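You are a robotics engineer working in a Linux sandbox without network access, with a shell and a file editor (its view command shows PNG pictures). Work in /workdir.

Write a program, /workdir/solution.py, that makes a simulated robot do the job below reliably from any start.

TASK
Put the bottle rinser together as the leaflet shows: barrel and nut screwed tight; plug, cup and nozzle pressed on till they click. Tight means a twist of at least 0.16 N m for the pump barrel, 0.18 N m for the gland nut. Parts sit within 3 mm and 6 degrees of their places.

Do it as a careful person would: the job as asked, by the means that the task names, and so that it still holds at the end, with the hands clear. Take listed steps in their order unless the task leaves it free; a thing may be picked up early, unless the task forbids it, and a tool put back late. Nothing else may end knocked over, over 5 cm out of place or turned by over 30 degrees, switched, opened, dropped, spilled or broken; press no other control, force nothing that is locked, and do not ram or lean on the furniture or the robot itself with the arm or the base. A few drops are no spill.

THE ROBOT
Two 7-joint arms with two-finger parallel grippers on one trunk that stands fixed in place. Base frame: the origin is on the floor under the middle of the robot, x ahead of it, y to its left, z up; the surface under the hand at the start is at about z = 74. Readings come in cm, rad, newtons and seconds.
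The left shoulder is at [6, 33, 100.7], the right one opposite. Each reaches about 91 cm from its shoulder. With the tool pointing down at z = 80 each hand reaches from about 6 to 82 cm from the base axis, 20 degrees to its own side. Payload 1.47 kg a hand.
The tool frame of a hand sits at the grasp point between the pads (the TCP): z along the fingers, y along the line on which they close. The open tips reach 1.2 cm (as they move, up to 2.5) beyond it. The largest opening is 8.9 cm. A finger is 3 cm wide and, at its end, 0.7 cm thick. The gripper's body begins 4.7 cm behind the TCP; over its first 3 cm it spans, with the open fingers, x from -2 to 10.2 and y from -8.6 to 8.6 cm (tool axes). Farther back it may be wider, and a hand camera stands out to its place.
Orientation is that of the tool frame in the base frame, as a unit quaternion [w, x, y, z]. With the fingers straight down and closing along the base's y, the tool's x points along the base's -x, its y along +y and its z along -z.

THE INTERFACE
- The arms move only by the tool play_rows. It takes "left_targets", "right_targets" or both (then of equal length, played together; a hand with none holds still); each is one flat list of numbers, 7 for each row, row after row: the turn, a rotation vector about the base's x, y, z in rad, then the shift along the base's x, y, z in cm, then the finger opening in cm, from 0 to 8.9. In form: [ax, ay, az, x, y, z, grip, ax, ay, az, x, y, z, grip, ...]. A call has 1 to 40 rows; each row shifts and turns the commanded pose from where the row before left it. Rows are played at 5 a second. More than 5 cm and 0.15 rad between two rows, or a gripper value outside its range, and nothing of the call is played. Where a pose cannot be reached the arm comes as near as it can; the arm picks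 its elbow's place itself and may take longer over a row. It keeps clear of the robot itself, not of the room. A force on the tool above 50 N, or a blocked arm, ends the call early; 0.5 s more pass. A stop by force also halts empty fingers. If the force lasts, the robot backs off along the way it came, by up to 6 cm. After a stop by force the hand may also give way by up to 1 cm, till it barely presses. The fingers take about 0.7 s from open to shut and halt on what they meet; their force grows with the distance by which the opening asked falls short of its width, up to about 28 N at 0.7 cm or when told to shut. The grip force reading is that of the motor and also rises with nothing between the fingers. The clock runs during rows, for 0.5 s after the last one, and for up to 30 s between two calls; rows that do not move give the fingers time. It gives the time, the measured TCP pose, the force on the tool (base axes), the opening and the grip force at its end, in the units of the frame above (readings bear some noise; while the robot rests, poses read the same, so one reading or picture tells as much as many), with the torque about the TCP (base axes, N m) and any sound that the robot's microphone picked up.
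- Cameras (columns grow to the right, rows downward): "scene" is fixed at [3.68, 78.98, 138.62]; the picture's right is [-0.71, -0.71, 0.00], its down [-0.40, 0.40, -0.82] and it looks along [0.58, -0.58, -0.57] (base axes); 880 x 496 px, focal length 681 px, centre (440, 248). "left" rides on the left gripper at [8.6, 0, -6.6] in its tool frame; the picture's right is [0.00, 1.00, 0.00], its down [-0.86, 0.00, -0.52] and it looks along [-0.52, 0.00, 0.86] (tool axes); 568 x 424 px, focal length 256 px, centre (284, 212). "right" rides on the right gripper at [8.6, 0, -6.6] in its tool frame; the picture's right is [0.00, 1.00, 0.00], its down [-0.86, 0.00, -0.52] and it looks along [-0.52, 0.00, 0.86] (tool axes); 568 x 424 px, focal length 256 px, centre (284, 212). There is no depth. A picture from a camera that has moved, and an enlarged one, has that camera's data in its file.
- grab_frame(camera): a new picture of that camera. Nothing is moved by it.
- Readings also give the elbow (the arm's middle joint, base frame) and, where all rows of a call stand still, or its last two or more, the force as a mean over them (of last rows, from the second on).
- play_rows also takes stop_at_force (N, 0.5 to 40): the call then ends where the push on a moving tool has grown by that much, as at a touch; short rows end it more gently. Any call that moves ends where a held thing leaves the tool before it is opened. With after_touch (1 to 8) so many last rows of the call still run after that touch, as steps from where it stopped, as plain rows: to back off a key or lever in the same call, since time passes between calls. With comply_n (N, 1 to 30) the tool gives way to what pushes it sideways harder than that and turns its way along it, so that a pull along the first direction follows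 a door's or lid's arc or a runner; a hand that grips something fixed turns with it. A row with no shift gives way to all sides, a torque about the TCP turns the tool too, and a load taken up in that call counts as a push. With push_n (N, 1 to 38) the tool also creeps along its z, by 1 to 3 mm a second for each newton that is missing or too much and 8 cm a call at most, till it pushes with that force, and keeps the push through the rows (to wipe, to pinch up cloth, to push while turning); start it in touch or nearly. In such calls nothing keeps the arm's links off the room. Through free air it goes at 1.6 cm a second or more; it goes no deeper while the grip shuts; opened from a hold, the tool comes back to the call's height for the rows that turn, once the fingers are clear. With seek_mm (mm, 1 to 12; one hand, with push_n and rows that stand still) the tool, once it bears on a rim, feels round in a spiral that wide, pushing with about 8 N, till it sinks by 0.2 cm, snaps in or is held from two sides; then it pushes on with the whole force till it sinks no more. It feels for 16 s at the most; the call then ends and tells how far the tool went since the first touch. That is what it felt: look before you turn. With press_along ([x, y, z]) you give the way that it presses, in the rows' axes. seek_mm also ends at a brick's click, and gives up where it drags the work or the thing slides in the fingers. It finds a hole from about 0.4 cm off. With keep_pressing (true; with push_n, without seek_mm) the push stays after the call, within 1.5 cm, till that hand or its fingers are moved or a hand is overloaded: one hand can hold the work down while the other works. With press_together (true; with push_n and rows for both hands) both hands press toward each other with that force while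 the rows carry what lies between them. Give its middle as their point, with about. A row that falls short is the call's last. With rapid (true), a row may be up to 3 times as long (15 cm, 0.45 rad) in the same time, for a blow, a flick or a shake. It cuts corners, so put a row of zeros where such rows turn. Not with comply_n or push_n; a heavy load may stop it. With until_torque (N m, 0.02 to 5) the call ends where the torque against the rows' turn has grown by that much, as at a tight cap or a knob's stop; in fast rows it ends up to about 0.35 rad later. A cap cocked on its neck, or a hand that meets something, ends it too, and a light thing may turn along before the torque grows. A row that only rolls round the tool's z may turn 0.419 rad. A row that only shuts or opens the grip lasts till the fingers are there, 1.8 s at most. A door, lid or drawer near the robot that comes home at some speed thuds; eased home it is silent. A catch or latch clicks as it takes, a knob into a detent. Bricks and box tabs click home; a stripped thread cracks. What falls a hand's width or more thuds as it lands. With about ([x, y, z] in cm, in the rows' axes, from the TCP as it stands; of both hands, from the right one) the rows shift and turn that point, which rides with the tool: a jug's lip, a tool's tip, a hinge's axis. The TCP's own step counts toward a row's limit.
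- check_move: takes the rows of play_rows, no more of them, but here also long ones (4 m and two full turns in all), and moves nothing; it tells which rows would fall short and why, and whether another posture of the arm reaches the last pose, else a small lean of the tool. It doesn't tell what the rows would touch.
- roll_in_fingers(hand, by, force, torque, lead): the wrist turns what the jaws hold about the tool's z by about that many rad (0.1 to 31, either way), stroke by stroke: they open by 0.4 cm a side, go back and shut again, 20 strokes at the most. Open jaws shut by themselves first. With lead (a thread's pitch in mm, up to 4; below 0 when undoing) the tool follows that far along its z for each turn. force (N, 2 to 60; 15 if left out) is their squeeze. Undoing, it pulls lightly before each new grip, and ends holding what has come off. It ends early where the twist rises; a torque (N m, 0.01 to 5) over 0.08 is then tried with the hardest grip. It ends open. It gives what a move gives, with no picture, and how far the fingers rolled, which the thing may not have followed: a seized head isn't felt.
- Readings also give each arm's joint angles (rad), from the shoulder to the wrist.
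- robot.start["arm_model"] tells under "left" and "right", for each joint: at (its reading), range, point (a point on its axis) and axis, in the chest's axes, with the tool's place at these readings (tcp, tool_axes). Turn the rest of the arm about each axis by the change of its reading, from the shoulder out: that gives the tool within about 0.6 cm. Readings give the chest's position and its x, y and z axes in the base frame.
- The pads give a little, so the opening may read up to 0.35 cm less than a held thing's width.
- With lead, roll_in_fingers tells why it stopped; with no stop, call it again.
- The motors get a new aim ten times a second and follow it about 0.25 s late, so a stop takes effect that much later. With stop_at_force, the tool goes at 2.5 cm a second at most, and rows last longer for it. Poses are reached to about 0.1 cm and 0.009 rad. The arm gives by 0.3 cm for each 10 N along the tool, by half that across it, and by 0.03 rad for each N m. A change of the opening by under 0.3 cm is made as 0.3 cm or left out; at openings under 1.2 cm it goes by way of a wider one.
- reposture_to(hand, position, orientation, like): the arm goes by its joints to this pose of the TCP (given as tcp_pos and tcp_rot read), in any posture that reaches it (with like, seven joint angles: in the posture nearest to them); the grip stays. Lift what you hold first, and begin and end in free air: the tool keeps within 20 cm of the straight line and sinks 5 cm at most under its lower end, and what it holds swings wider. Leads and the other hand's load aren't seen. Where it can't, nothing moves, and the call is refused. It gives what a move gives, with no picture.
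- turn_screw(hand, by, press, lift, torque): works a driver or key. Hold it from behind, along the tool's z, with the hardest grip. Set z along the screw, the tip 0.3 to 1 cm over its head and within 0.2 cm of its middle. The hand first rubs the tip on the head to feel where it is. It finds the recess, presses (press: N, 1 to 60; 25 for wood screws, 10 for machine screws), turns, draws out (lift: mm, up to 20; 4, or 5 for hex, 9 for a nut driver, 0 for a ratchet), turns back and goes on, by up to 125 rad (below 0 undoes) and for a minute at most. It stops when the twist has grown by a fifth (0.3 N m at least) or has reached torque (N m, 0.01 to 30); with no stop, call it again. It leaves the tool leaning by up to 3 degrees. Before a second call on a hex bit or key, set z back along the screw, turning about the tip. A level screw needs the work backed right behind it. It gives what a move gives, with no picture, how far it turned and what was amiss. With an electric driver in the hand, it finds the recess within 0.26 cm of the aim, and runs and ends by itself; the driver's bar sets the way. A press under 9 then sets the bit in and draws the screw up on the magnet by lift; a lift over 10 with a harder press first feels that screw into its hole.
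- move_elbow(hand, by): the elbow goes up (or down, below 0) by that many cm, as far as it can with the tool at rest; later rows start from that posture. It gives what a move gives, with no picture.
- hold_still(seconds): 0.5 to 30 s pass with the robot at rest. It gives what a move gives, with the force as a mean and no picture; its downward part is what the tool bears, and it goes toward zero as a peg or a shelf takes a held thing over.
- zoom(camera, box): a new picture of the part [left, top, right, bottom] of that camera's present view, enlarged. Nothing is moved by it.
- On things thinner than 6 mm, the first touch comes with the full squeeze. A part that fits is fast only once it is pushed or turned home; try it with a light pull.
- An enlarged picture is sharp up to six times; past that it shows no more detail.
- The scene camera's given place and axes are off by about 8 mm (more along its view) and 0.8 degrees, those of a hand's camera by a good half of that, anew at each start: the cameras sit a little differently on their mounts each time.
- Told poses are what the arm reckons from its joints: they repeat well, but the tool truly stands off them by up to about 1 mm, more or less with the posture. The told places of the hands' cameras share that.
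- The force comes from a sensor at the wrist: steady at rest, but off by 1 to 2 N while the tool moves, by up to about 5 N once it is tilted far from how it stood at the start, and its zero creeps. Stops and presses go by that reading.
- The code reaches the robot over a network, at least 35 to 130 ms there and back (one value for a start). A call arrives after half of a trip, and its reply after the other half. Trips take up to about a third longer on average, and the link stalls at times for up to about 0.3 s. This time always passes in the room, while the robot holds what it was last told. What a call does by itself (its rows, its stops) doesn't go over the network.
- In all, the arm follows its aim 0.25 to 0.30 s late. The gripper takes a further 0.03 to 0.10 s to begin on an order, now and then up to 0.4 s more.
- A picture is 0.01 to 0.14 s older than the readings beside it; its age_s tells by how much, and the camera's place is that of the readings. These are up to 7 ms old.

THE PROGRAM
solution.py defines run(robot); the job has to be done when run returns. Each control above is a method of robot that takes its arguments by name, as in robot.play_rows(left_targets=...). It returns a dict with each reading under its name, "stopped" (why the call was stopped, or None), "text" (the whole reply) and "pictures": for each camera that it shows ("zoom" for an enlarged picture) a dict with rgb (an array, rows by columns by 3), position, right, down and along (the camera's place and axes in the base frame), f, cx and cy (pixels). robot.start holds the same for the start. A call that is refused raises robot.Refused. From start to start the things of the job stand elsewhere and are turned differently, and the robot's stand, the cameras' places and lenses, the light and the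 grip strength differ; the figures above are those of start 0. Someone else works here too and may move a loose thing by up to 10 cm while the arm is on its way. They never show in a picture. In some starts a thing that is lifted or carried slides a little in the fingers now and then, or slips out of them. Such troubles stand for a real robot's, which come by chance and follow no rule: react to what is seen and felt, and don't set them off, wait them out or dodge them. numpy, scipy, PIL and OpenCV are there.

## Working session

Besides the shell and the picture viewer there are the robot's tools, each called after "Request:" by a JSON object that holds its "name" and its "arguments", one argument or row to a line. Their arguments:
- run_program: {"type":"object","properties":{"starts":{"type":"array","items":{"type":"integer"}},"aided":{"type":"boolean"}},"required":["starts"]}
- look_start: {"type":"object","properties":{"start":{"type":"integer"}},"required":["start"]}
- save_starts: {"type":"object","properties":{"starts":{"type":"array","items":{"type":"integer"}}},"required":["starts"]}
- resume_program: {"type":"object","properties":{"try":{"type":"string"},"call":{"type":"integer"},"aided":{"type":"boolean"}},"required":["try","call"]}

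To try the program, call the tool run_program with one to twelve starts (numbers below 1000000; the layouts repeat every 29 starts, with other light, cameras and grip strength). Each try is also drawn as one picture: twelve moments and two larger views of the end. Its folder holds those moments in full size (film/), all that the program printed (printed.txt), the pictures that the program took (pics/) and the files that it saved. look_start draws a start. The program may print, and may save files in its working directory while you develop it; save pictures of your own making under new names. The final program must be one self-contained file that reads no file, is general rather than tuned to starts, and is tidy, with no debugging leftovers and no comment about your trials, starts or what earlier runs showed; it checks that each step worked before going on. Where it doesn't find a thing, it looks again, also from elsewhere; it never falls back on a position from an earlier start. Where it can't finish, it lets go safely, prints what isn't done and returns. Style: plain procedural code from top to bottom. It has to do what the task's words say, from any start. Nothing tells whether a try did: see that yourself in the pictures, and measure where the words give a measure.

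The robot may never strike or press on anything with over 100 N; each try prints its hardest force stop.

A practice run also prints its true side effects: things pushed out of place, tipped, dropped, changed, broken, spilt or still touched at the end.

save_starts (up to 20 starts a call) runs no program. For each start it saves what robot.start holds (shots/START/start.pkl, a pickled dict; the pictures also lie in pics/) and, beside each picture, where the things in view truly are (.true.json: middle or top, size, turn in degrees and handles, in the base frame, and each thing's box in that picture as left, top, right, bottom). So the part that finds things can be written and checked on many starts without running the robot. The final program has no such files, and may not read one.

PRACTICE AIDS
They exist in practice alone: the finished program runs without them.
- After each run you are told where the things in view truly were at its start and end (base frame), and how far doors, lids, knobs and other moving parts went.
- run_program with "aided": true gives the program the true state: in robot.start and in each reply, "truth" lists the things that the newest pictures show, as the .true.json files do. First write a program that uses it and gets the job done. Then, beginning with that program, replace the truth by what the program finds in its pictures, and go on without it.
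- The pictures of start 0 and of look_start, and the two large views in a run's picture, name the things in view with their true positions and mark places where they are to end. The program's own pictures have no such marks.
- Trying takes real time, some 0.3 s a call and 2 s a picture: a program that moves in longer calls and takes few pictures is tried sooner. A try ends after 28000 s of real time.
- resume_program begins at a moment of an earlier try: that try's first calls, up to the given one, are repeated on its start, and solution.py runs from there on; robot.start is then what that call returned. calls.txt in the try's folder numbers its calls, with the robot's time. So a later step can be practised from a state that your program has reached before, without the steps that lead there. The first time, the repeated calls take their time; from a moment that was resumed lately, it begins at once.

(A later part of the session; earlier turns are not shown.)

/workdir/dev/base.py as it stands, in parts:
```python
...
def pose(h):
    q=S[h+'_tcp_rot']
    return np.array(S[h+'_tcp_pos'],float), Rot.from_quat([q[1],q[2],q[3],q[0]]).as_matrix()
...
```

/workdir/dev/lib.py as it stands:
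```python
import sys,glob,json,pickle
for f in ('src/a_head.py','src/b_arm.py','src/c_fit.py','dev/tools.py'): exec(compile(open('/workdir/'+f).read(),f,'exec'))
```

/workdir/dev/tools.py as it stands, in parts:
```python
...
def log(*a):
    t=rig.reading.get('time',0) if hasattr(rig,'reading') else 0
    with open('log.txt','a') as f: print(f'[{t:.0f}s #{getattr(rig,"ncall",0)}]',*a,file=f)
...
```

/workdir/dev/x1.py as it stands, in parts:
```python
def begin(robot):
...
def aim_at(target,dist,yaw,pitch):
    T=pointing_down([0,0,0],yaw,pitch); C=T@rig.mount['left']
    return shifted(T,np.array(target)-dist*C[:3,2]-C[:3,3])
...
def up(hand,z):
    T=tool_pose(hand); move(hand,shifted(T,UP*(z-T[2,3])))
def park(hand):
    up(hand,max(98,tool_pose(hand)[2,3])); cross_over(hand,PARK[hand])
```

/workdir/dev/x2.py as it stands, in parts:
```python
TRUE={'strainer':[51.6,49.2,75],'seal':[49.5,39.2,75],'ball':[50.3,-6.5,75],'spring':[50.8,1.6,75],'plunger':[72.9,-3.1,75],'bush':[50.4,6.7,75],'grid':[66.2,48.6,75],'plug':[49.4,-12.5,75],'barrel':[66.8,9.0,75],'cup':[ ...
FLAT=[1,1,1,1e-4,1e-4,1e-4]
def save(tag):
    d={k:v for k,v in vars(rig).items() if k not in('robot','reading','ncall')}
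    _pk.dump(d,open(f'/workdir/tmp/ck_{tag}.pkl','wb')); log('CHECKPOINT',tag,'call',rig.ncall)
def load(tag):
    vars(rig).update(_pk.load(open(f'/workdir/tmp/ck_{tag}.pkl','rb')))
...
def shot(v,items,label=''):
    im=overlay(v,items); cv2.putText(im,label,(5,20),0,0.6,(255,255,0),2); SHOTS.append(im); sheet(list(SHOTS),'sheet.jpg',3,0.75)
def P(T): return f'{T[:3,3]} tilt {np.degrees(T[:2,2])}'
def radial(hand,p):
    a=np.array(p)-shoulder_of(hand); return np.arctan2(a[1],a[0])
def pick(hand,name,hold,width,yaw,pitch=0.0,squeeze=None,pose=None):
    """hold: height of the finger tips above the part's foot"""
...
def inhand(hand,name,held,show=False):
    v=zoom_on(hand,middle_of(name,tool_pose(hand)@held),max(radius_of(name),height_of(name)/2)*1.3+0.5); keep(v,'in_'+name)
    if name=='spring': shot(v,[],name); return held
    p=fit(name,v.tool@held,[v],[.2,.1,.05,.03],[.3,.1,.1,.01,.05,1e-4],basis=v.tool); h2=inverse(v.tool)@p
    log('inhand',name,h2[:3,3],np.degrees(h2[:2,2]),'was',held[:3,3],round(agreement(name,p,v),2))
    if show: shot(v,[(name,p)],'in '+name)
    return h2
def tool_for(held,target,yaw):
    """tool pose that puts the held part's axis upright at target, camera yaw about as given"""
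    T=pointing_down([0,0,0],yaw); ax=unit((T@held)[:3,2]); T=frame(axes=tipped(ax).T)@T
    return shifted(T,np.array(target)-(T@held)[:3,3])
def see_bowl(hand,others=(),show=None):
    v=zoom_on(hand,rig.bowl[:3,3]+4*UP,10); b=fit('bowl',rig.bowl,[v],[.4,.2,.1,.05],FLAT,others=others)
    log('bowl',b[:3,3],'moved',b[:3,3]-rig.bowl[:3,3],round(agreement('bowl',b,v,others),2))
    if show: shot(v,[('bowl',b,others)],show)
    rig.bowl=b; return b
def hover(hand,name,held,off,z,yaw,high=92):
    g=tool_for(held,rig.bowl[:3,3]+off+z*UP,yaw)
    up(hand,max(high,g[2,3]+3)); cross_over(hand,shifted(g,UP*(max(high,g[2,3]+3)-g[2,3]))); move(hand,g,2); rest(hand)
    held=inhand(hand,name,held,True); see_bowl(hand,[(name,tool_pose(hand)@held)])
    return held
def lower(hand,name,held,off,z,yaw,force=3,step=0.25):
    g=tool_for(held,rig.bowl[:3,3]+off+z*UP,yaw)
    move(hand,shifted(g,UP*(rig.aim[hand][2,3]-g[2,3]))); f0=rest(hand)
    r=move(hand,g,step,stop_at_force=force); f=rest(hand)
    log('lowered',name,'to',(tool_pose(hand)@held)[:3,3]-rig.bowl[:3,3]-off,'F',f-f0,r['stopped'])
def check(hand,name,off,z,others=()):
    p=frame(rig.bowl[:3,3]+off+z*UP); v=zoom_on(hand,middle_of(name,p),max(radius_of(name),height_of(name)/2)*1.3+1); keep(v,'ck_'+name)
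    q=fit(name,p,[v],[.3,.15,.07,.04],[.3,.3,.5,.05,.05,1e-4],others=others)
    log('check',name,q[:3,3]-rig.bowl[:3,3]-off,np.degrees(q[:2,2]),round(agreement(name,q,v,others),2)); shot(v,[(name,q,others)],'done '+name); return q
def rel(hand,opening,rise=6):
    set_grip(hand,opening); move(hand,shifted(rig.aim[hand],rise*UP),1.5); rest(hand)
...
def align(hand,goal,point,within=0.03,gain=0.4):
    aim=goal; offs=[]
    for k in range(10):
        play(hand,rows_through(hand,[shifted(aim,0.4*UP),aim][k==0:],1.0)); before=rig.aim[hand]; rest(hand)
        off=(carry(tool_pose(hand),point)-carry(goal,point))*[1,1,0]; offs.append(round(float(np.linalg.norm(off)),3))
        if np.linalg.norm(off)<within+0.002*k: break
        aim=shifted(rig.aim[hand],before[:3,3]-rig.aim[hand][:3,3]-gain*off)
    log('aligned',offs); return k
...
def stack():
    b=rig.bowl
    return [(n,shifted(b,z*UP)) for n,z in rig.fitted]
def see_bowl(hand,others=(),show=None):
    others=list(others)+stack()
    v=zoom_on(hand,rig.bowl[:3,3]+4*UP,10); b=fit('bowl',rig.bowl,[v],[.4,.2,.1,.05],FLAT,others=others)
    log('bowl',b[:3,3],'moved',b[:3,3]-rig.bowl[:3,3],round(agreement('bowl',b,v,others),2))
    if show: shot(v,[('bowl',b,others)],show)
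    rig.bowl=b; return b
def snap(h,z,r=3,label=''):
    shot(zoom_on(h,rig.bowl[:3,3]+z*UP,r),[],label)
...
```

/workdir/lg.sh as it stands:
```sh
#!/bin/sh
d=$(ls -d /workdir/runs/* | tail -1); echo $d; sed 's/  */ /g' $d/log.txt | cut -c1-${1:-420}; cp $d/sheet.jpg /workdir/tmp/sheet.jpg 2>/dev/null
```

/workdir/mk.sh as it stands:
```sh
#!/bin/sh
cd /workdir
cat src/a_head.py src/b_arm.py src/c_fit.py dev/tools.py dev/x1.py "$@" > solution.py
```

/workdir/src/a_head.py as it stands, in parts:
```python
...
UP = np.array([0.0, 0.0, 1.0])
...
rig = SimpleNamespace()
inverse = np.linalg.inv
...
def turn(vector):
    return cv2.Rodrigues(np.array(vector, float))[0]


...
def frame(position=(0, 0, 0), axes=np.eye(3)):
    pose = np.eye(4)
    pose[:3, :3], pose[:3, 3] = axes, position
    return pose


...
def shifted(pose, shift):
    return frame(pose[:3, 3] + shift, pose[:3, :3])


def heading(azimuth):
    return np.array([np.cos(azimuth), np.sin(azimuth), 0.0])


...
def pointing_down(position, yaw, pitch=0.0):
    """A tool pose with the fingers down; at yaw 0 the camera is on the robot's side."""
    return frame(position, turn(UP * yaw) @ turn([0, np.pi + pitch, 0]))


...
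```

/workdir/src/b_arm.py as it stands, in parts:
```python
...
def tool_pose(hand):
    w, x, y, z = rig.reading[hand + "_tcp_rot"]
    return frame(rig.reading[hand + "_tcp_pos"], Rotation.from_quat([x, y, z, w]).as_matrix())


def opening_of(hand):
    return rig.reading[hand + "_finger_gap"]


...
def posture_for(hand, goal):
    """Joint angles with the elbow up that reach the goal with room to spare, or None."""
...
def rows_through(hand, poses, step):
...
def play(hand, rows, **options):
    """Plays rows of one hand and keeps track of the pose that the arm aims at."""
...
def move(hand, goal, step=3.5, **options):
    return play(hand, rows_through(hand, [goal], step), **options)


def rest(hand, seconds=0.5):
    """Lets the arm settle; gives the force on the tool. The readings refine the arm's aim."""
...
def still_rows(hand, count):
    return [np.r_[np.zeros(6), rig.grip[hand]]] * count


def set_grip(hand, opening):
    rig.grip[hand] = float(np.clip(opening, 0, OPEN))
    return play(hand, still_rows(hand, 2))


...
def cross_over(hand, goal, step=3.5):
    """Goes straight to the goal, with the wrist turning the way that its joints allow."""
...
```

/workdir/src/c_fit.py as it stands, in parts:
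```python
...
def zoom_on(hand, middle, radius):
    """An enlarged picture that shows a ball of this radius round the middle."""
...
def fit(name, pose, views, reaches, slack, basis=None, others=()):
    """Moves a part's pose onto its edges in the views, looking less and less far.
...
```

View /workdir/tmp/sheet.jpg

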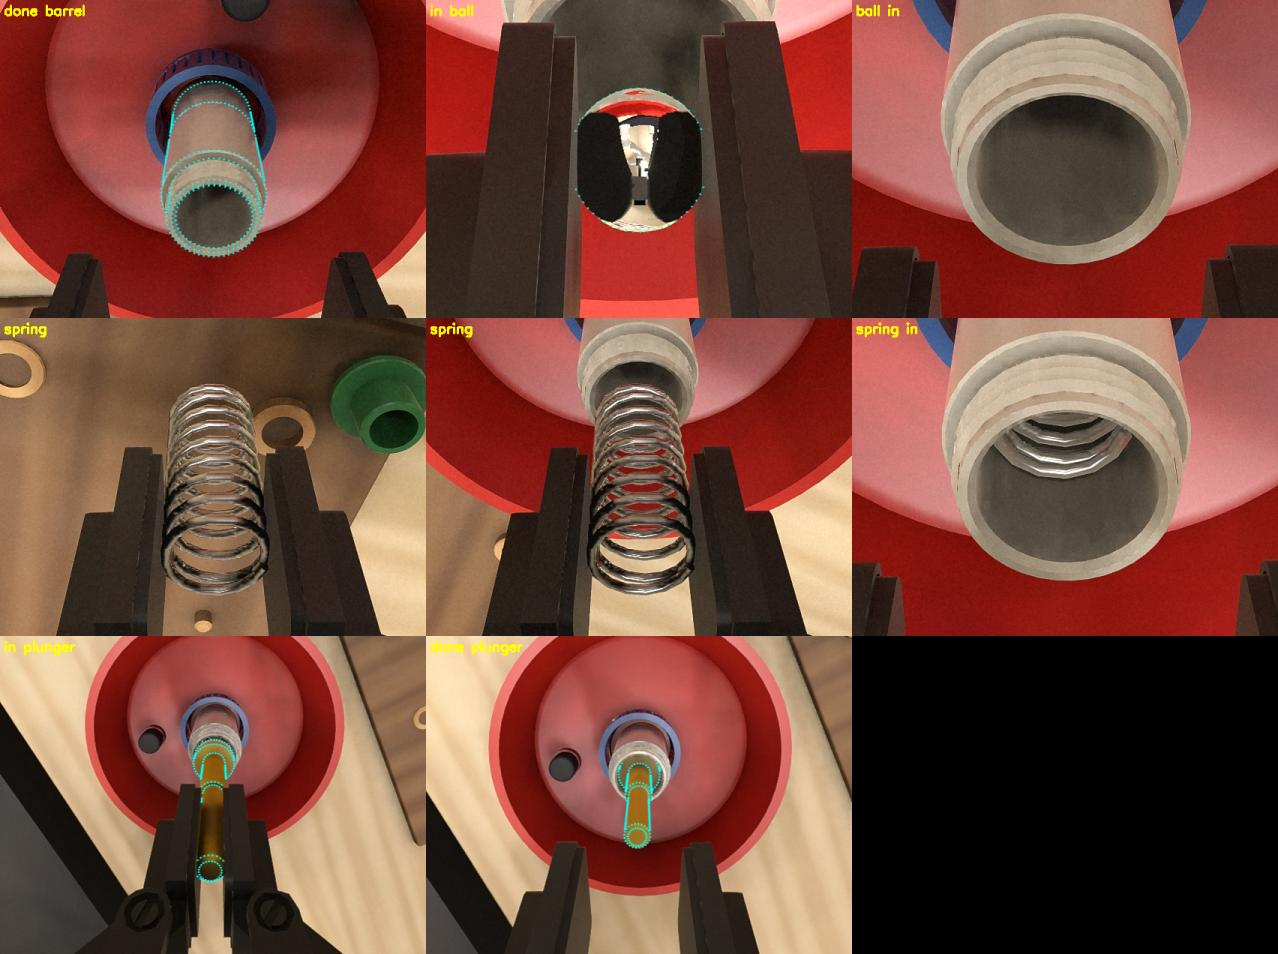

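```bash
cd /workdir && cat > dev/e14.py <<'EOF'
def run(robot):
    begin(robot); load('f'); h='right'; rig.fitted+=[('plunger',7.66)]
    held=pick(h,'bush',1.3,1.81,-0.6)
    held=hover(h,'bush',held,Z,17.8,-0.6,high=98); q=check(h,'plunger',Z,7.66,stack()[:2]+[('bush',tool_pose(h)@held)])
    align(h,tool_for(held,rig.bowl[:3,3]+17.4*UP,-0.6),held[:3,3]); lower(h,'bush',held,Z,8.6,-0.6,step=0.4)
    snap(h,10,3,'bush'); rel(h,3.5,10); see_bowl(h); check(h,'bush',Z,8.77,stack()); rig.fitted+=[('bush',8.77)]; save('g')
    set_grip(h,4.3)
    g=pointing_down(rig.bowl[:3,3]+13.5*UP,-0.6); move(h,g,1); f0=rest(h)
    for k in range(10):
        move(h,shifted(g,-0.3*(k+1)*UP)); f=rest(h)-f0; log(tool_pose(h)[2,3]-rig.bowl[2,3],f)
        if f[2]>15: break
    snap(h,12,6); up(h,98)
EOF
./mk.sh dev/x2.py dev/e14.py; tail -1 runs/020_start0/calls.txt
```

```text
478 648.6 s zoom
```

Request:
{"name": "resume_program", "arguments": {
  "try": "020_start0",
  "call": 478
}}

```text
start 0: the program ran to its end; ended at 705 s after 52 calls; force stops 0; side effects: none; picture: runs/021_start0/film.png
truly, at the start (base frame, cm): rinser bowl middle [59.6, 23.6, 77.0], turned -3.0 degrees; strainer ring middle [51.6, 49.2, 76.2], turned -166.0 degrees; seal ring middle [49.5, 39.2, 75.2], turned 151.0 degrees; valve ball middle [50.3, -6.5, 75.7], turned 16.0 degrees; spring middle [50.8, 1.6, 77.2], turned 90.0 degrees; plunger middle [72.9, -3.1, 79.7], turned 92.0 degrees; guide bush middle [50.4, 6.7, 76.1], turned 131.0 degrees; drip grid middle [66.2, 48.6, 76.2], turned 96.0 degrees; drain plug middle [49.4, -12.5, 76.2], turned 104.0 degrees; pump barrel middle [66.8, 9.0, 78.7], turned -173.0 degrees; gland nut middle [65.2, -18.5, 74.8], turned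 -101.0 degrees; bottle cup middle [75.4, -15.1, 76.8], turned -84.0 degrees; spray nozzle middle [59.9, -20.1, 75.3], turned -49.0 degrees; pump board middle [62.9, -3.6, 75.2], turned -88.0 degrees; muslin middle [35.0, -48.3, 75.9], its own corners [[25.5, -52.3, 74.1], [29.8, -45.0, 74.1], [40.3, -45.8, 74.1], [34.4, -55.4, 74.2]], 23% lying open
truly, at the end (base frame, cm): rinser bowl middle [36.4, 2.8, 77.0], turned -171.0 degrees; strainer ring middle [36.4, 2.8, 76.0], turned 22.0 degrees; seal ring middle [36.5, 2.8, 75.6], turned -22.0 degrees; spring middle [36.4, 2.7, 79.4], turned 101.0 degrees; plunger middle [36.4, 2.8, 86.4], turned 132.0 degrees; guide bush middle [36.5, 2.9, 83.9], turned 131.0 degrees; drip grid middle [66.2, 48.6, 76.2], turned 96.0 degrees; drain plug middle [31.2, 4.0, 76.0], turned -38.0 degrees; pump barrel middle [36.4, 2.8, 79.7], turned -15.0 degrees; gland nut middle [65.2, -18.5, 74.8], turned -101.0 degrees; bottle cup middle [75.4, -15.1, 76.8], turned -84.0 degrees; spray nozzle middle [59.9, -20.1, 75.3], turned -49.0 degrees; pump board middle [62.9, -3.6, 75.2], turned -88.0 degrees; grid board middle [61.7, 48.1, 74.8], turned -84.0 degrees
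```

```bash
cd /workdir && ./lg.sh 200 | cut -d' ' -f2-
```

```text
/workdir/runs/021_start0
#5] see bush [50.396 6.662 74.991] tilt [-0. 0.] 0.6213648355035654
#7] play_rows {'stop_at_force': 8} right p[50.4 6.64 78.78] F[0.5, -0.1, -0.4] M[-0.01, 0.05, -0.02] gap 2.96 0.0 
#9] gap 1.72 27.7 held [0.036 0.023 3.808]
#12] inhand bush [0.009 0.013 3.816] [-0.024 -0.173] was [0.036 0. 3.808] 0.67
#17] inhand bush [0.002 0.014 3.818] [ 0.044 -0.146] was [0.009 0.013 3.816] 0.73
#18] bowl [36.452 2.781 74.012] moved [-0. -0.03 0.018] 0.75
#19] check plunger [ 0.018 -0.009 7.793] [-0.296 0.096] 0.82
#25] aligned [0.031, 0.055, 0.024]
#28] play_rows {'stop_at_force': 3} right p[36.47 2.74 86.59] F[0.7, 0.3, 0.2] M[-0.07, 0.08, -0.01] gap 1.72 28.0 stopped in row 23 (right hand): the force on the tool changed by as much as was
#29] lowered bush to [ 0.015 -0.023 8.76 ] F [ 0.35 -0.04 -0.09] stopped in row 23 (right hand): the force on the tool changed by as much as was asked; the commanded pose now lies on the row's l
#34] bowl [36.45 2.799 74.032] moved [-0.002 0.018 0.021] 0.76
#35] check bush [-0.013 -0.026 8.739] [-0.133 0.098] 0.78
#35] CHECKPOINT g call 35
#40] 13.22750851592484 [-0.02 -0.05 0.01]
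#42] 12.86750851592484 [0.43 0.05 0. ]
#44] 12.527508515924836 [0.1 0.05 0.11]
#46] 12.48750851592483 [-0.25 -0.26 4.11]
#48] 12.457508515924829 [-0.66 -0.28 9.68]
#50] 12.47750851592484 [-0.59 -0.41 17.11]
```

View /workdir/tmp/sheet.jpg

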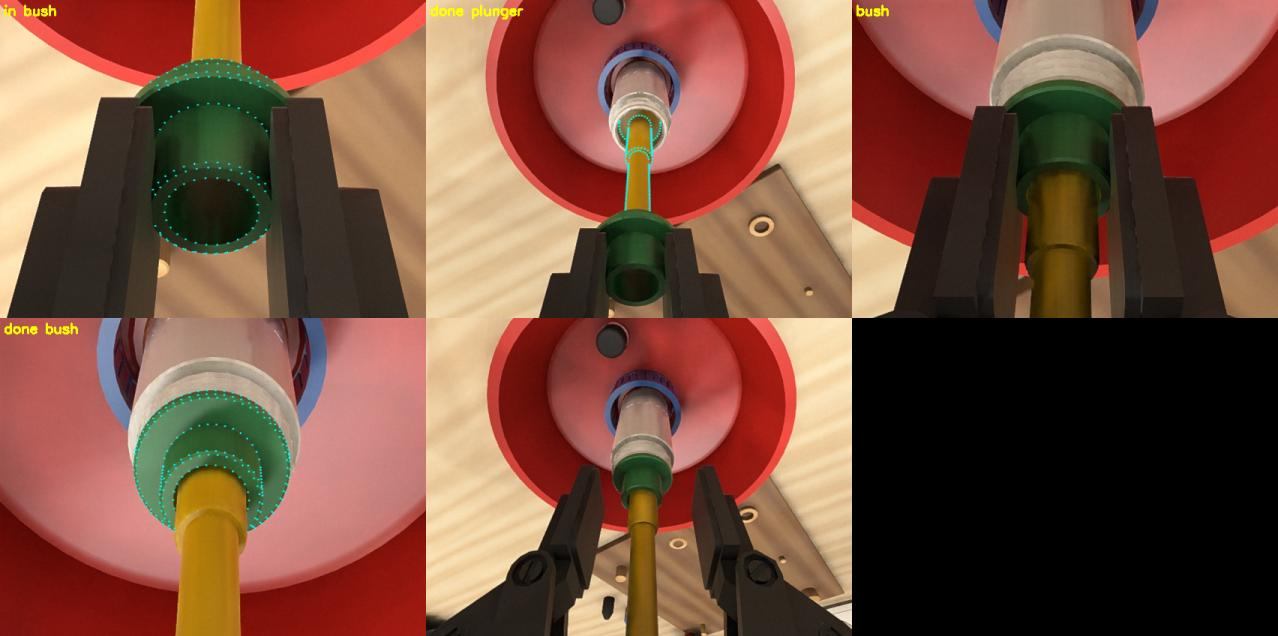

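```bash
cd /workdir && cat >> dev/x2.py <<'EOF'
def lean_grip(z,yaw,pitch,gx,gz):
    T=pointing_down(rig.bowl[:3,3]+z*UP,yaw,-pitch); return T@frame([-gx,0,-gz])
def orbit(h,angle,step=0.14,lead=0.0):
    n=int(np.ceil(abs(angle)/step)); c=frame(rig.bowl[:3,3])
    return rows_through(h,[c@frame(UP*lead*a/2/np.pi,turn(UP*a))@inverse(c)@rig.aim[h] for a in angle*np.arange(1,n+1)/n],3)
EOF
python - <<'EOF'
exec(open('/workdir/dev/lib.py').read())
exec(open('/workdir/dev/x1.py').read()); exec(open('/workdir/dev/x2.py').read())
begin(SimpleNamespace(start={}))
for spot in ([36.5,3,74],[42,3,74]):
  rig.bowl=frame(spot)
  for h in ('left',):
    print(h,radial(h,spot))
    for y in np.arange(-0.8,5.6,0.5):
        print(round(y,1),posture_for(h,lean_grip(9.3,y,0.32,-0.9,1.9)),posture_for(h,lean_grip(7.1,y,0.65,0.9,1.85)))
print(rig.arms['left']['range'])
EOF
```

```text
left -0.7769547747626807
-0.8 None None
-0.3 [ 0.81  -0.112  0.     2.643 -0.448  0.362 -2.231] [ 0.771 -0.033  0.     2.621 -1.716  0.281 -1.036]
0.2 [ 0.894 -0.041  0.     2.513 -0.531  0.584 -1.614] [ 0.981  0.036  0.     2.527 -1.162  0.656 -0.977]
0.7 [ 0.939  0.064  0.     2.351 -0.452  0.802 -1.174] [ 1.061  0.194  0.     2.294 -0.802  0.973 -0.807]
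1.2 [ 0.929  0.172  0.     2.185 -0.326  0.983 -0.804] [ 1.034  0.362  0.     2.028 -0.529  1.238 -0.607]
1.7 [ 0.878  0.257  0.     2.051 -0.188  1.113 -0.457] [ 0.943  0.498  0.     1.797 -0.296  1.441 -0.37 ]
2.2 [ 0.804  0.3    0.     1.982 -0.047  1.176 -0.113] [ 0.821  0.57   0.     1.67  -0.073  1.547 -0.095]
2.7 [0.724 0.291 0.    1.997 0.096 1.163 0.231] [0.69  0.555 0.    1.698 0.15  1.524 0.192]
3.2 [0.656 0.232 0.    2.091 0.236 1.076 0.574] [0.576 0.457 0.    1.867 0.374 1.38  0.455]
3.7 [0.617 0.137 0.    2.24  0.372 0.926 0.926] [0.503 0.306 0.    2.118 0.616 1.153 0.678]
4.2 [0.624 0.026 0.    2.408 0.487 0.731 1.313] [0.506 0.137 0.    2.381 0.912 0.871 0.868]
4.7 [ 0.688 -0.071  0.     2.562  0.532  0.506  1.797] [ 0.633 -0.003  0.     2.582  1.319  0.533  1.022]
5.2 [ 0.766 -0.125  0.     2.675  0.336  0.302  2.517] None
left -0.6945699615416928
-0.8 None None
-0.3 [ 0.717  0.005  0.     2.52  -0.384  0.346 -2.381] None
0.2 [ 0.792  0.064  0.     2.396 -0.516  0.563 -1.727] [ 0.855  0.125  0.     2.422 -1.211  0.597 -1.047]
0.7 [ 0.842  0.161  0.     2.232 -0.458  0.792 -1.269] [ 0.953  0.271  0.     2.194 -0.843  0.94  -0.884]
1.2 [ 0.841  0.272  0.     2.052 -0.341  0.994 -0.888] [ 0.944  0.444  0.     1.906 -0.568  1.238 -0.684]
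1.7 [ 0.799  0.365  0.     1.897 -0.208  1.147 -0.531] [ 0.869  0.602  0.     1.632 -0.336  1.481 -0.444]
2.2 [ 0.732  0.42   0.     1.806 -0.07   1.23  -0.176] [ 0.756  0.7    0.     1.454 -0.112  1.628 -0.155]
2.7 [0.657 0.419 0.    1.806 0.071 1.23  0.18 ] [0.632 0.7   0.    1.455 0.115 1.627 0.159]
3.2 [0.59  0.365 0.    1.898 0.21  1.145 0.535] [0.52  0.6   0.    1.635 0.339 1.479 0.447]
3.7 [0.548 0.271 0.    2.054 0.343 0.992 0.893] [0.445 0.443 0.    1.909 0.571 1.235 0.687]
4.2 [0.549 0.16  0.    2.233 0.459 0.79  1.274] [0.438 0.269 0.    2.197 0.847 0.936 0.886]
4.7 [0.599 0.063 0.    2.398 0.516 0.56  1.733] [0.537 0.124 0.    2.424 1.216 0.593 1.048]
5.2 [0.674 0.004 0.    2.521 0.38  0.344 2.39 ] None
[[-3.054  3.054]
 [-2.025  2.059]
 [-3.054  3.054]
 [-0.052  3.159]
 [-3.054  3.054]
 [-1.658  3.107]
 [-3.054  3.054]]
```

```bash
cd /workdir && cat > dev/e15.py <<'EOF'
def run(robot):
    begin(robot); load('g'); h='right'
    held=pick(h,'nut',0.8,4.2,-0.6)
    held=hover(h,'nut',held,Z,17.8,-0.6,high=98)
    align(h,tool_for(held,rig.bowl[:3,3]+11.3*UP,-0.6),held[:3,3]); lower(h,'nut',held,Z,9.45,-0.6,step=0.4)
    snap(h,10,3,'nut'); rel(h,5.5,10); see_bowl(h); q=check(h,'nut',Z,8.95,stack()); save('h')
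    y0=radial(h,rig.bowl[:3,3])-np.pi+1.6; z=q[2,3]-rig.bowl[2,3]
    for k in range(7):
        g=lean_grip(z+0.75,y0,0.32,-0.9,1.9)
        if k==0: cross_over(h,shifted(g,11*UP))
        else: play(h,orbit(h,3.2))
        move(h,g,1.5,stop_at_force=5); rest(h); see_bowl(h); q=check(h,'nut',Z,z,stack()); z=q[2,3]-rig.bowl[2,3]
        align(h,lean_grip(z+0.75,y0,0.32,-0.9,1.9),[-0.9,0,1.9],0.05); set_grip(h,0)
        r=play(h,orbit(h,-3.2,lead=0.3),until_torque=0.08); z-=0.15
        if r['stopped']: break
        set_grip(h,5.2)
    rest(h); rig.z=z; save('i'); snap(h,10,3,'nut')
EOF
./mk.sh dev/x2.py dev/e15.py
```

```text
(no output)
```

Request:
{"name": "resume_program", "arguments": {
  "try": "021_start0",
  "call": 513
}}

```text
start 0: the program ran to its end; ended at 852 s after 115 calls; force stops 0; side effects: ri nut is still touched; picture: runs/022_start0/film.png
truly, at the start (base frame, cm): rinser bowl middle [59.6, 23.6, 77.0], turned -3.0 degrees; strainer ring middle [51.6, 49.2, 76.2], turned -166.0 degrees; seal ring middle [49.5, 39.2, 75.2], turned 151.0 degrees; valve ball middle [50.3, -6.5, 75.7], turned 16.0 degrees; spring middle [50.8, 1.6, 77.2], turned 90.0 degrees; plunger middle [72.9, -3.1, 79.7], turned 92.0 degrees; guide bush middle [50.4, 6.7, 76.1], turned 131.0 degrees; drip grid middle [66.2, 48.6, 76.2], turned 96.0 degrees; drain plug middle [49.4, -12.5, 76.2], turned 104.0 degrees; pump barrel middle [66.8, 9.0, 78.7], turned -173.0 degrees; gland nut middle [65.2, -18.5, 74.8], turned -101.0 degrees; bottle cup middle [75.4, -15.1, 76.8], turned -84.0 degrees; spray nozzle middle [59.9, -20.1, 75.3], turned -49.0 degrees; pump board middle [62.9, -3.6, 75.2], turned -88.0 degrees; muslin middle [35.0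, -48.3, 75.9], its own corners [[25.5, -52.3, 74.1], [29.8, -45.0, 74.1], [40.3, -45.8, 74.1], [34.4, -55.4, 74.2]], 23% lying open
truly, at the end (base frame, cm): rinser bowl middle [36.8, 3.0, 77.0], turned 135.0 degrees; strainer ring middle [36.7, 3.0, 76.0], turned -32.0 degrees; seal ring middle [36.8, 2.9, 75.6], turned -76.0 degrees; plunger middle [36.8, 3.0, 86.4], turned 77.0 degrees; guide bush middle [36.8, 3.0, 83.9], turned 77.0 degrees; drip grid middle [66.2, 48.6, 76.2], turned 96.0 degrees; drain plug middle [34.6, 7.9, 76.0], turned -92.0 degrees; pump barrel middle [36.8, 3.0, 79.7], turned -69.0 degrees; gland nut middle [36.8, 3.0, 83.3], turned -160.0 degrees; bottle cup middle [75.4, -15.1, 76.8], turned -84.0 degrees; spray nozzle middle [59.9, -20.1, 75.3], turned -49.0 degrees; pump board middle [62.9, -3.6, 75.2], turned -88.0 degrees; grid board middle [61.7, 48.1, 74.8], turned -84.0 degrees
```

```bash
cd /workdir && ./lg.sh 220 | grep -v stop_at_force.:.5 | cut -d' ' -f2-
```

```text
/workdir/runs/022_start0
#5] see nut [ 65.218 -18.502 73.992] tilt [ 0. -0.] 0.6246910742074784
#7] play_rows {'stop_at_force': 8} right p[ 65.26 -18.54 77.16] F[0.5, 0.2, 0.2] M[-0.04, 0.05, -0.01] gap 5.36 0.0 
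#9] gap 4.2 27.9 held [ 0.053 -0.015 3.188]
#12] inhand nut [0.208 0.016 3.258] [-1.06 0.29] was [0.053 0. 3.188] 0.54
#17] inhand nut [0.1 0.017 3.346] [-0.296 0.379] was [0.208 0.016 3.258] 0.7
#18] bowl [36.443 2.796 74.007] moved [-0.007 -0.003 -0.025] 0.72
#26] aligned [0.082, 0.046, 0.056, 0.013]
#29] play_rows {'stop_at_force': 3} right p[36.48 2.71 86.82] F[0.0, -1.3, 0.6] M[-0.02, 0.07, -0.01] gap 4.2 27.8 stopped in row 5 (right hand): the force on the tool changed by as much as was asked; the commanded
#30] lowered nut to [-0.031 0.008 9.467] F [-0.78 -1.86 0.53] stopped in row 5 (right hand): the force on the tool changed by as much as was asked; the commanded pose now lies on the row's line, as far along as the
#35] bowl [36.384 2.751 74.007] moved [-0.059 -0.045 -0. ] 0.75
#36] check nut [ 0.053 -0.035 9.343] [-0.557 0.472] 0.81
#36] CHECKPOINT h call 36
#40] bowl [36.376 2.743 74.025] moved [-0.008 -0.008 0.018] 0.68
#41] check nut [ 0.056 -0.043 9.415] [-0.087 0.093] 0.84
#43] aligned [0.041]
#45] play_rows {'until_torque': 0.08} right p[37.52 1.85 85.54] F[-0.4, 2.7, 2.6] M[-0.04, 0.04, 0.0] gap 4.2 27.8 
#50] bowl [36.435 2.859 74.003] moved [ 0.059 0.116 -0.022] 0.7
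#51] check nut [ 0.054 -0.04 9.268] [-0.124 0.047] 0.84
#53] aligned [0.02]
#55] play_rows {'until_torque': 0.08} right p[37.52 1.91 85.29] F[-0.4, -0.8, 2.7] M[-0.14, 0.06, 0.04] gap 4.2 28.0 
#60] bowl [36.464 2.877 74.017] moved [0.029 0.017 0.013] 0.69
#61] check nut [ 0.045 -0.03 9.124] [-0.067 0.026] 0.82
#63] aligned [0.034]
#65] play_rows {'until_torque': 0.08} right p[37.61 1.9 85.2 ] F[2.3, 0.5, 2.2] M[-0.12, 0.08, -0.01] gap 4.2 27.8 
#70] bowl [36.602 2.86 74.013] moved [ 0.138 -0.016 -0.003] 0.69
#71] check nut [ 0.038 -0.026 8.976] [-0.048 0.017] 0.81
#73] aligned [0.03]
#75] play_rows {'until_torque': 0.08} right p[37.7 1.93 85.01] F[1.7, 1.9, 2.4] M[-0.06, 0.05, -0.03] gap 4.2 27.6 
#80] bowl [36.644 2.905 74.022] moved [0.042 0.045 0.009] 0.7
#81] check nut [ 0.045 -0.035 8.83 ] [-0.087 0.052] 0.78
#85] aligned [0.072, 0.03]
#87] play_rows {'until_torque': 0.08} right p[37.79 1.98 84.91] F[1.3, 2.6, 2.3] M[0.02, -0.08, 0.0] gap 4.2 27.3 
#92] bowl [36.751 2.925 73.992] moved [ 0.108 0.02 -0.03 ] 0.7
#93] check nut [ 0.052 -0.037 8.676] [-0.107 0.07 ] 0.73
#101] aligned [0.053, 0.068, 0.065, 0.037]
#103] play_rows {'until_torque': 0.08} right p[37.85 1.94 84.73] F[0.0, -0.2, 3.2] M[-0.11, 0.1, 0.06] gap 4.2 27.8 
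#108] bowl [36.741 2.916 74.036] moved [-0.011 -0.009 0.044] 0.69
#109] check nut [ 0.058 -0.043 8.528] [-0.165 0.078] 0.77
#111] aligned [0.031]
#113] play_rows {'until_torque': 0.08} right p[36.46 4.39 84.73] F[1.1, 0.0, 0.3] M[0.0, 0.13, -0.11] gap 4.2 27.6 stopped in row 6 (right hand): the torque grew by the amount asked; the commanded pose is now the m
#114] CHECKPOINT i call 114
```

View /workdir/tmp/sheet.jpg

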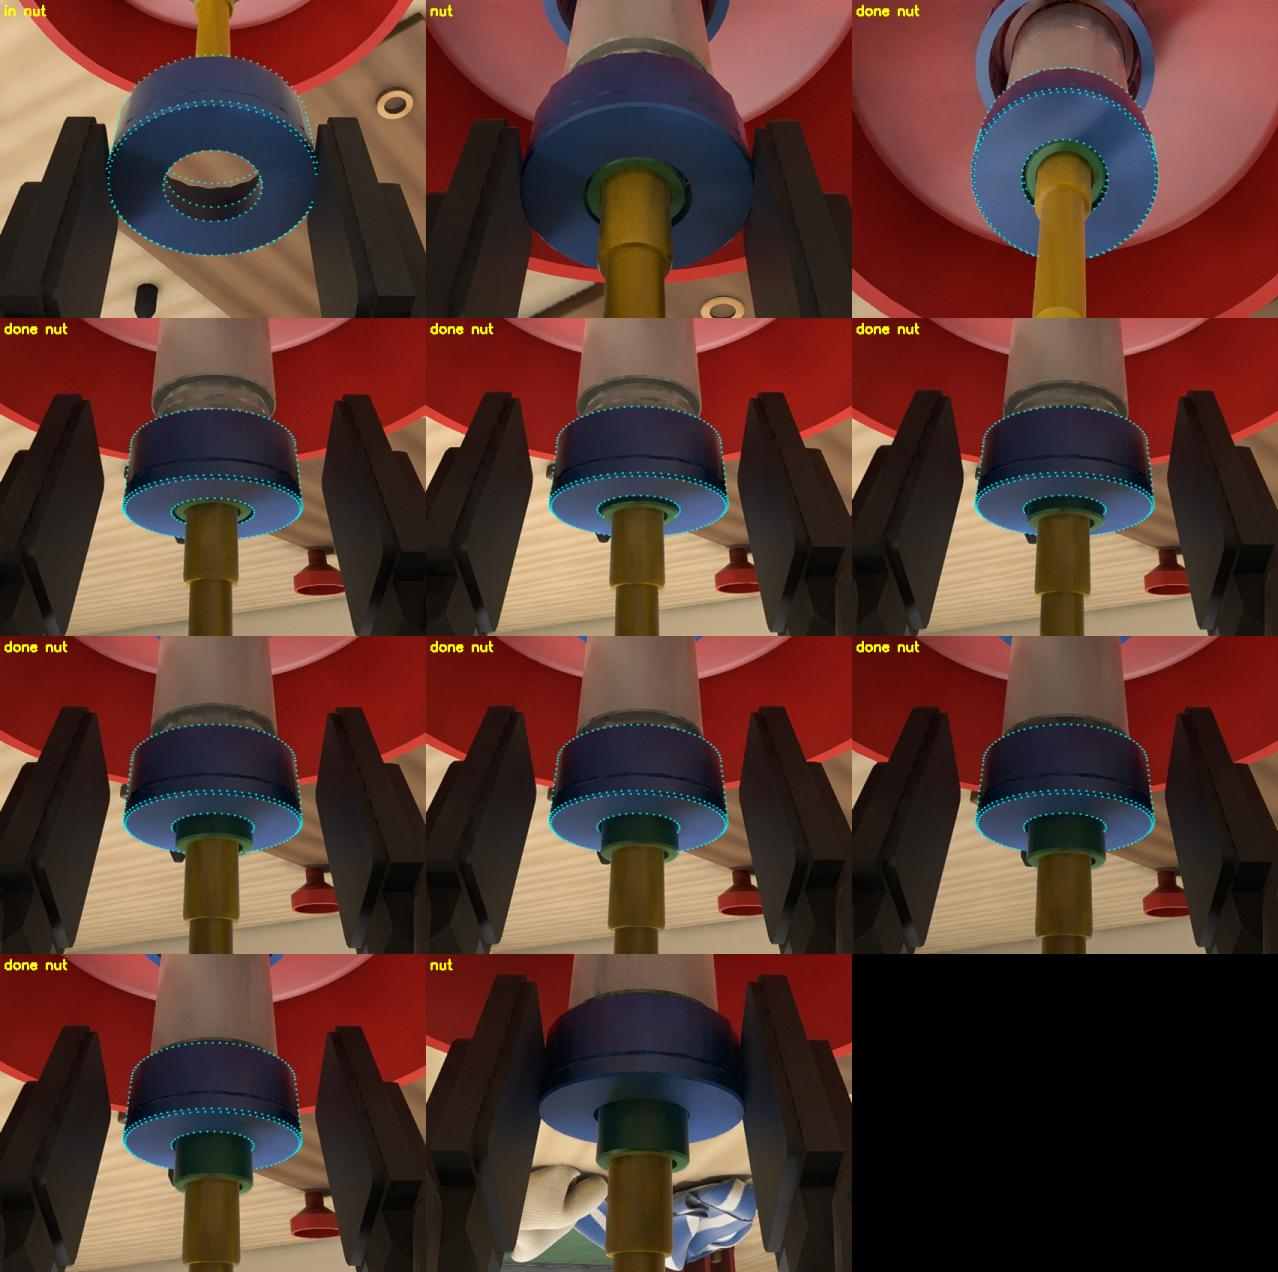

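```bash
cd /workdir && cat >> dev/x2.py <<'EOF'
def twist(h):
    F=rest(h); M=np.array(rig.reading[h+'_torque']); r=(tool_pose(h)[:3,3]-rig.bowl[:3,3])/100
    return np.r_[F,M[2]+np.cross(r,F)[2]]
def press_dir(h,lean=0.2): return (-UP-lean*heading(radial(h,rig.bowl[:3,3]))).tolist()
EOF
cat > dev/e16.py <<'EOF'
def run(robot):
    begin(robot); load('i'); h='right'; set_grip(h,5.2); see_bowl(h); q=check(h,'nut',Z,8.5,stack())
    y0=radial(h,rig.bowl[:3,3])-np.pi+0.6
    align(h,lean_grip(8.5+0.75,y0,0.32,-0.9,1.9),[-0.9,0,1.9],0.05); t0=twist(h); log('zero',t0); set_grip(h,0); log(twist(h)-t0)
    play(h,still_rows(h,5),push_n=12,press_along=press_dir(h)); log(twist(h)-t0)
    for k in range(12):
        play(h,orbit(h,-0.1,0.05)); t=twist(h)-t0; log(t)
        if t[3]>0.33: break
    set_grip(h,5.2); log(twist(h)-t0); see_bowl(h); check(h,'nut',Z,8.5,stack()); up(h,98); rig.fitted+=[('nut',8.5)]; park(h); save('j')
    h='left'; pose=frame(TRUE['grid']); yaw=1.2
    cross_over(h,aim_at(pose[:3,3],26,yaw,0)); rest(h); v=zoom_on(h,pose[:3,3],10); pose=fit('grid',pose,[v],[.4,.2,.1,.05],FLAT); shot(v,[('grid',pose)]); log(P(pose))
    g=pointing_down(pose[:3,3]+1.75*UP,yaw,-0.65)@frame([-0.9,0,-1.85]); rig.grip[h]=6.7
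    cross_over(h,shifted(g,8*UP)); move(h,g,1,stop_at_force=5); rest(h); held=inverse(tool_pose(h))@pose; set_grip(h,0); held[1,3]=0; up(h,82); log(rest(h)); held=inhand(h,'grid',held,True)
    yaw=1.6; held=hover(h,'grid',held,Z,17.8,yaw,high=98)
    align(h,tool_for(held,rig.bowl[:3,3]+11*UP,yaw),held[:3,3]); lower(h,'grid',held,Z,5.2,yaw,step=0.4)
    snap(h,8,6,'grid'); rel(h,6.7,13); check(h,'grid',Z,5.4,stack()); park(h); save('k')
EOF
./mk.sh dev/x2.py dev/e16.py
```

```text
(no output)
```

Request:
{"name": "resume_program", "arguments": {
  "try": "022_start0",
  "call": 627
}}

```text
start 0: the program ran to its end; ended at 943 s after 80 calls; force stops 1, the hardest at 58 N; side effects: none; picture: runs/023_start0/film.png
truly, at the start (base frame, cm): rinser bowl middle [59.6, 23.6, 77.0], turned -3.0 degrees; strainer ring middle [51.6, 49.2, 76.2], turned -166.0 degrees; seal ring middle [49.5, 39.2, 75.2], turned 151.0 degrees; valve ball middle [50.3, -6.5, 75.7], turned 16.0 degrees; spring middle [50.8, 1.6, 77.2], turned 90.0 degrees; plunger middle [72.9, -3.1, 79.7], turned 92.0 degrees; guide bush middle [50.4, 6.7, 76.1], turned 131.0 degrees; drip grid middle [66.2, 48.6, 76.2], turned 96.0 degrees; drain plug middle [49.4, -12.5, 76.2], turned 104.0 degrees; pump barrel middle [66.8, 9.0, 78.7], turned -173.0 degrees; gland nut middle [65.2, -18.5, 74.8], turned -101.0 degrees; bottle cup middle [75.4, -15.1, 76.8], turned -84.0 degrees; spray nozzle middle [59.9, -20.1, 75.3], turned -49.0 degrees; pump board middle [62.9, -3.6, 75.2], turned -88.0 degrees; muslin middle [35.0, -48.3, 75.9], its own corners [[25.5, -52.3, 74.1], [29.8, -45.0, 74.1], [40.3, -45.8, 74.1], [34.4, -55.4, 74.2]], 23% lying open
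truly, at the end (base frame, cm): rinser bowl middle [36.8, 3.1, 77.0], turned 114.0 degrees; strainer ring middle [36.7, 3.2, 76.0], turned -52.0 degrees; plunger middle [36.8, 3.1, 86.4], turned 47.0 degrees; guide bush middle [36.8, 3.1, 83.9], turned 55.0 degrees; drip grid middle [54.4, 30.2, 75.8], turned 100.0 degrees; pump barrel middle [36.8, 3.1, 79.7], turned -89.0 degrees; gland nut middle [36.8, 3.1, 83.3], turned 172.0 degrees; bottle cup middle [75.4, -15.1, 76.8], turned -84.0 degrees; muslin middle [35.0, -48.3, 75.9], its own corners [[25.5, -52.3, 74.1], [29.8, -45.0, 74.1], [40.3, -45.8, 74.1], [34.4, -55.4, 74.2]], 23% lying open; blue glass cloth middle [52.6, -50.7, 76.0], its own corners [[52.3, -51.0, 74.1], [57.0, -39.0, 75.8], [57.8, -43.5, 77.1], [42.7, -56.3, 74.1]], 22% lying open; grid board middle [61.7, 48.1, 74.8], turned -84.0 degrees
```

```bash
cd /workdir && ./lg.sh 220 | cut -d' ' -f2-
```

```text
/workdir/runs/023_start0
#2] bowl [36.773 2.936 74.017] moved [ 0.033 0.019 -0.02 ] 0.7
#3] check nut [ 0.012 -0.078 8.508] [-0.028 0.102] 0.77
#5] aligned [0.039]
#6] zero [ 1.12 0.1 -0.03 -0.066]
#8] [-0.02 -0.13 -0.03 0. ]
#9] play_rows {'push_n': 12, 'press_along': [-0.13001569060830695, -0.15197341937208958, -1.0]} right p[36.9 4.43 84.82] F[-1.47, -2.58, 12.12] M[-0.23, 0.27, -0.05] gap 4.2 28.3 
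#10] [-2.45 -2.68 12.8 0.033]
#12] [-2.48 -0.61 12.48 0.235]
#14] [-1.05 0.02 9.47 0.276]
#16] [-0.12 1.6 7.3 0.312]
#18] [-0.36 1.1 7.55 0.315]
#20] [-1.13 0.35 7.84 0.31]
#22] [-0.8 0.25 6.18 0.286]
#24] [-0.62 1.02 6.14 0.283]
#26] [-0.41 0.09 6.75 0.332]
#28] [-0.3 0.16 -0.07 0.052]
#29] bowl [36.776 2.916 74.016] moved [ 0.003 -0.02 -0. ] 0.7
#30] check nut [-0.034 -0.026 8.515] [-0.008 0.066] 0.74
#33] CHECKPOINT j call 33
#36] [66.23 48.613 75.04 ] tilt [0. 0.]
#38] play_rows {'stop_at_force': 5} left p[66.03 48.2 78.75] F[-0.4, 0.0, 0.1] M[-0.01, -0.05, -0.03] gap 6.72 0.0 
#42] [-0.25 -0.3 -0.53]
#43] inhand grid [1.922 0.003 3.268] [-34.763 0.084] was [1.872 0. 3.237] 0.73
#45] play_rows {} left p[51.58 25.84 98.53] F[-0.2, -0.1, 0.5] M[-0.04, -0.01, -0.01] gap 0.0 21.5 heard: thud | stopped in row 9 (left hand): the held thing left the tool; the commanded pose is now the measured on
#48] inhand grid [ 1.941 -0.008 3.275] [-34.82 0.108] was [1.922 0.003 3.268] 0.14
#49] bowl [36.82 3.013 74.087] moved [0.044 0.096 0.071] 0.77
#50] play_rows {} left p[37.17 1.41 93.09] F[0.3, -0.4, 2.3] M[0.0, 0.04, 0.03] gap 0.0 21.7 stops so far: 1, the hardest at 58 N | stopped in row 7 (left hand): the force on the tool passed its limit at 58 N (the 
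#69] aligned [1.279, 0.835, 0.696, 0.43, 0.304, 0.075, 0.111, 0.104, 0.072, 0.031]
#72] play_rows {'stop_at_force': 3} left p[36.87 2.35 93.45] F[0.3, -1.5, 1.6] M[-0.01, 0.01, 0.01] gap 0.0 21.9 stops so far: 1, the hardest at 58 N | stopped in row 2 (left hand): the force on the tool changed by
#73] lowered grid to [ 0.063 -0.218 15.581] F [ -0.5 5.42 -18.67] stopped in row 2 (left hand): the force on the tool changed by as much as was asked; the commanded pose now lies on the row's line, as far along as 
#78] check grid [ 0.015 -0.015 5.171] [-0.023 -0.257] 0.54
#80] CHECKPOINT k call 80
```

View /workdir/tmp/sheet.jpg

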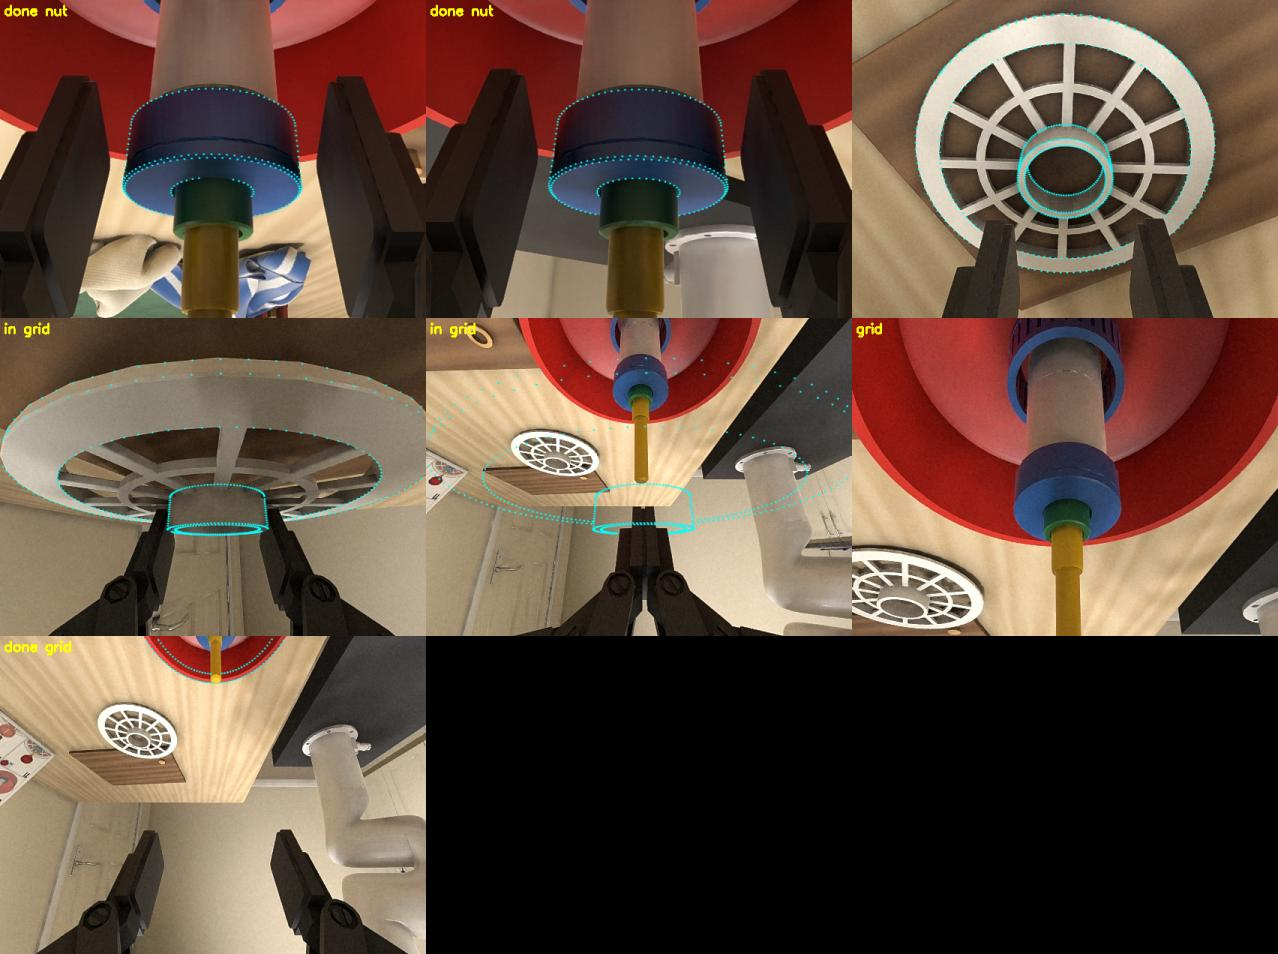

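```bash
cd /workdir && cat > dev/e17.py <<'EOF'
def run(robot):
    begin(robot); load('j')
    h='left'; pose=frame(TRUE['grid']); yaw=1.2
    cross_over(h,aim_at(pose[:3,3],26,yaw,0)); rest(h); v=zoom_on(h,pose[:3,3],10); pose=fit('grid',pose,[v],[.4,.2,.1,.05],FLAT); log(P(pose))
    g=pointing_down(pose[:3,3]+1.75*UP,yaw,-0.65)@frame([-0.9,0,-1.85]); rig.grip[h]=6.7
    cross_over(h,shifted(g,8*UP)); move(h,g,1,stop_at_force=5); rest(h); held=inverse(tool_pose(h))@pose; set_grip(h,0); held[1,3]=0
    log(opening_of(h),np.degrees(held[:2,2])); held=inhand(h,'grid',held,True); shot(zoom_on(h,pose[:3,3]+1.5*UP,4),[])
    up(h,81); log(rest(h)); held=inhand(h,'grid',held,True); g=rig.aim[h]
    for k in range(5):
        play(h,rows_through(h,[shifted(g,[-8,-8,2]),g],3.5)); rest(h); log(opening_of(h)); held=inhand(h,'grid',held)
        if opening_of(h)<3: return
    yaw=1.6; held=hover(h,'grid',held,Z,17.8,yaw,high=98)
    if opening_of(h)<3: return
    align(h,tool_for(held,rig.bowl[:3,3]+11*UP,yaw),held[:3,3]); lower(h,'grid',held,Z,5.2,yaw,step=0.4)
    snap(h,8,6,'grid'); rel(h,6.7,13); cross_over(h,aim_at(rig.bowl[:3,3]+6*UP,30,yaw,0)); rest(h); see_bowl(h); check(h,'grid',Z,5.4,stack()); park(h); save('k')
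EOF
./mk.sh dev/x2.py dev/e17.py
```

```text
(no output)
```

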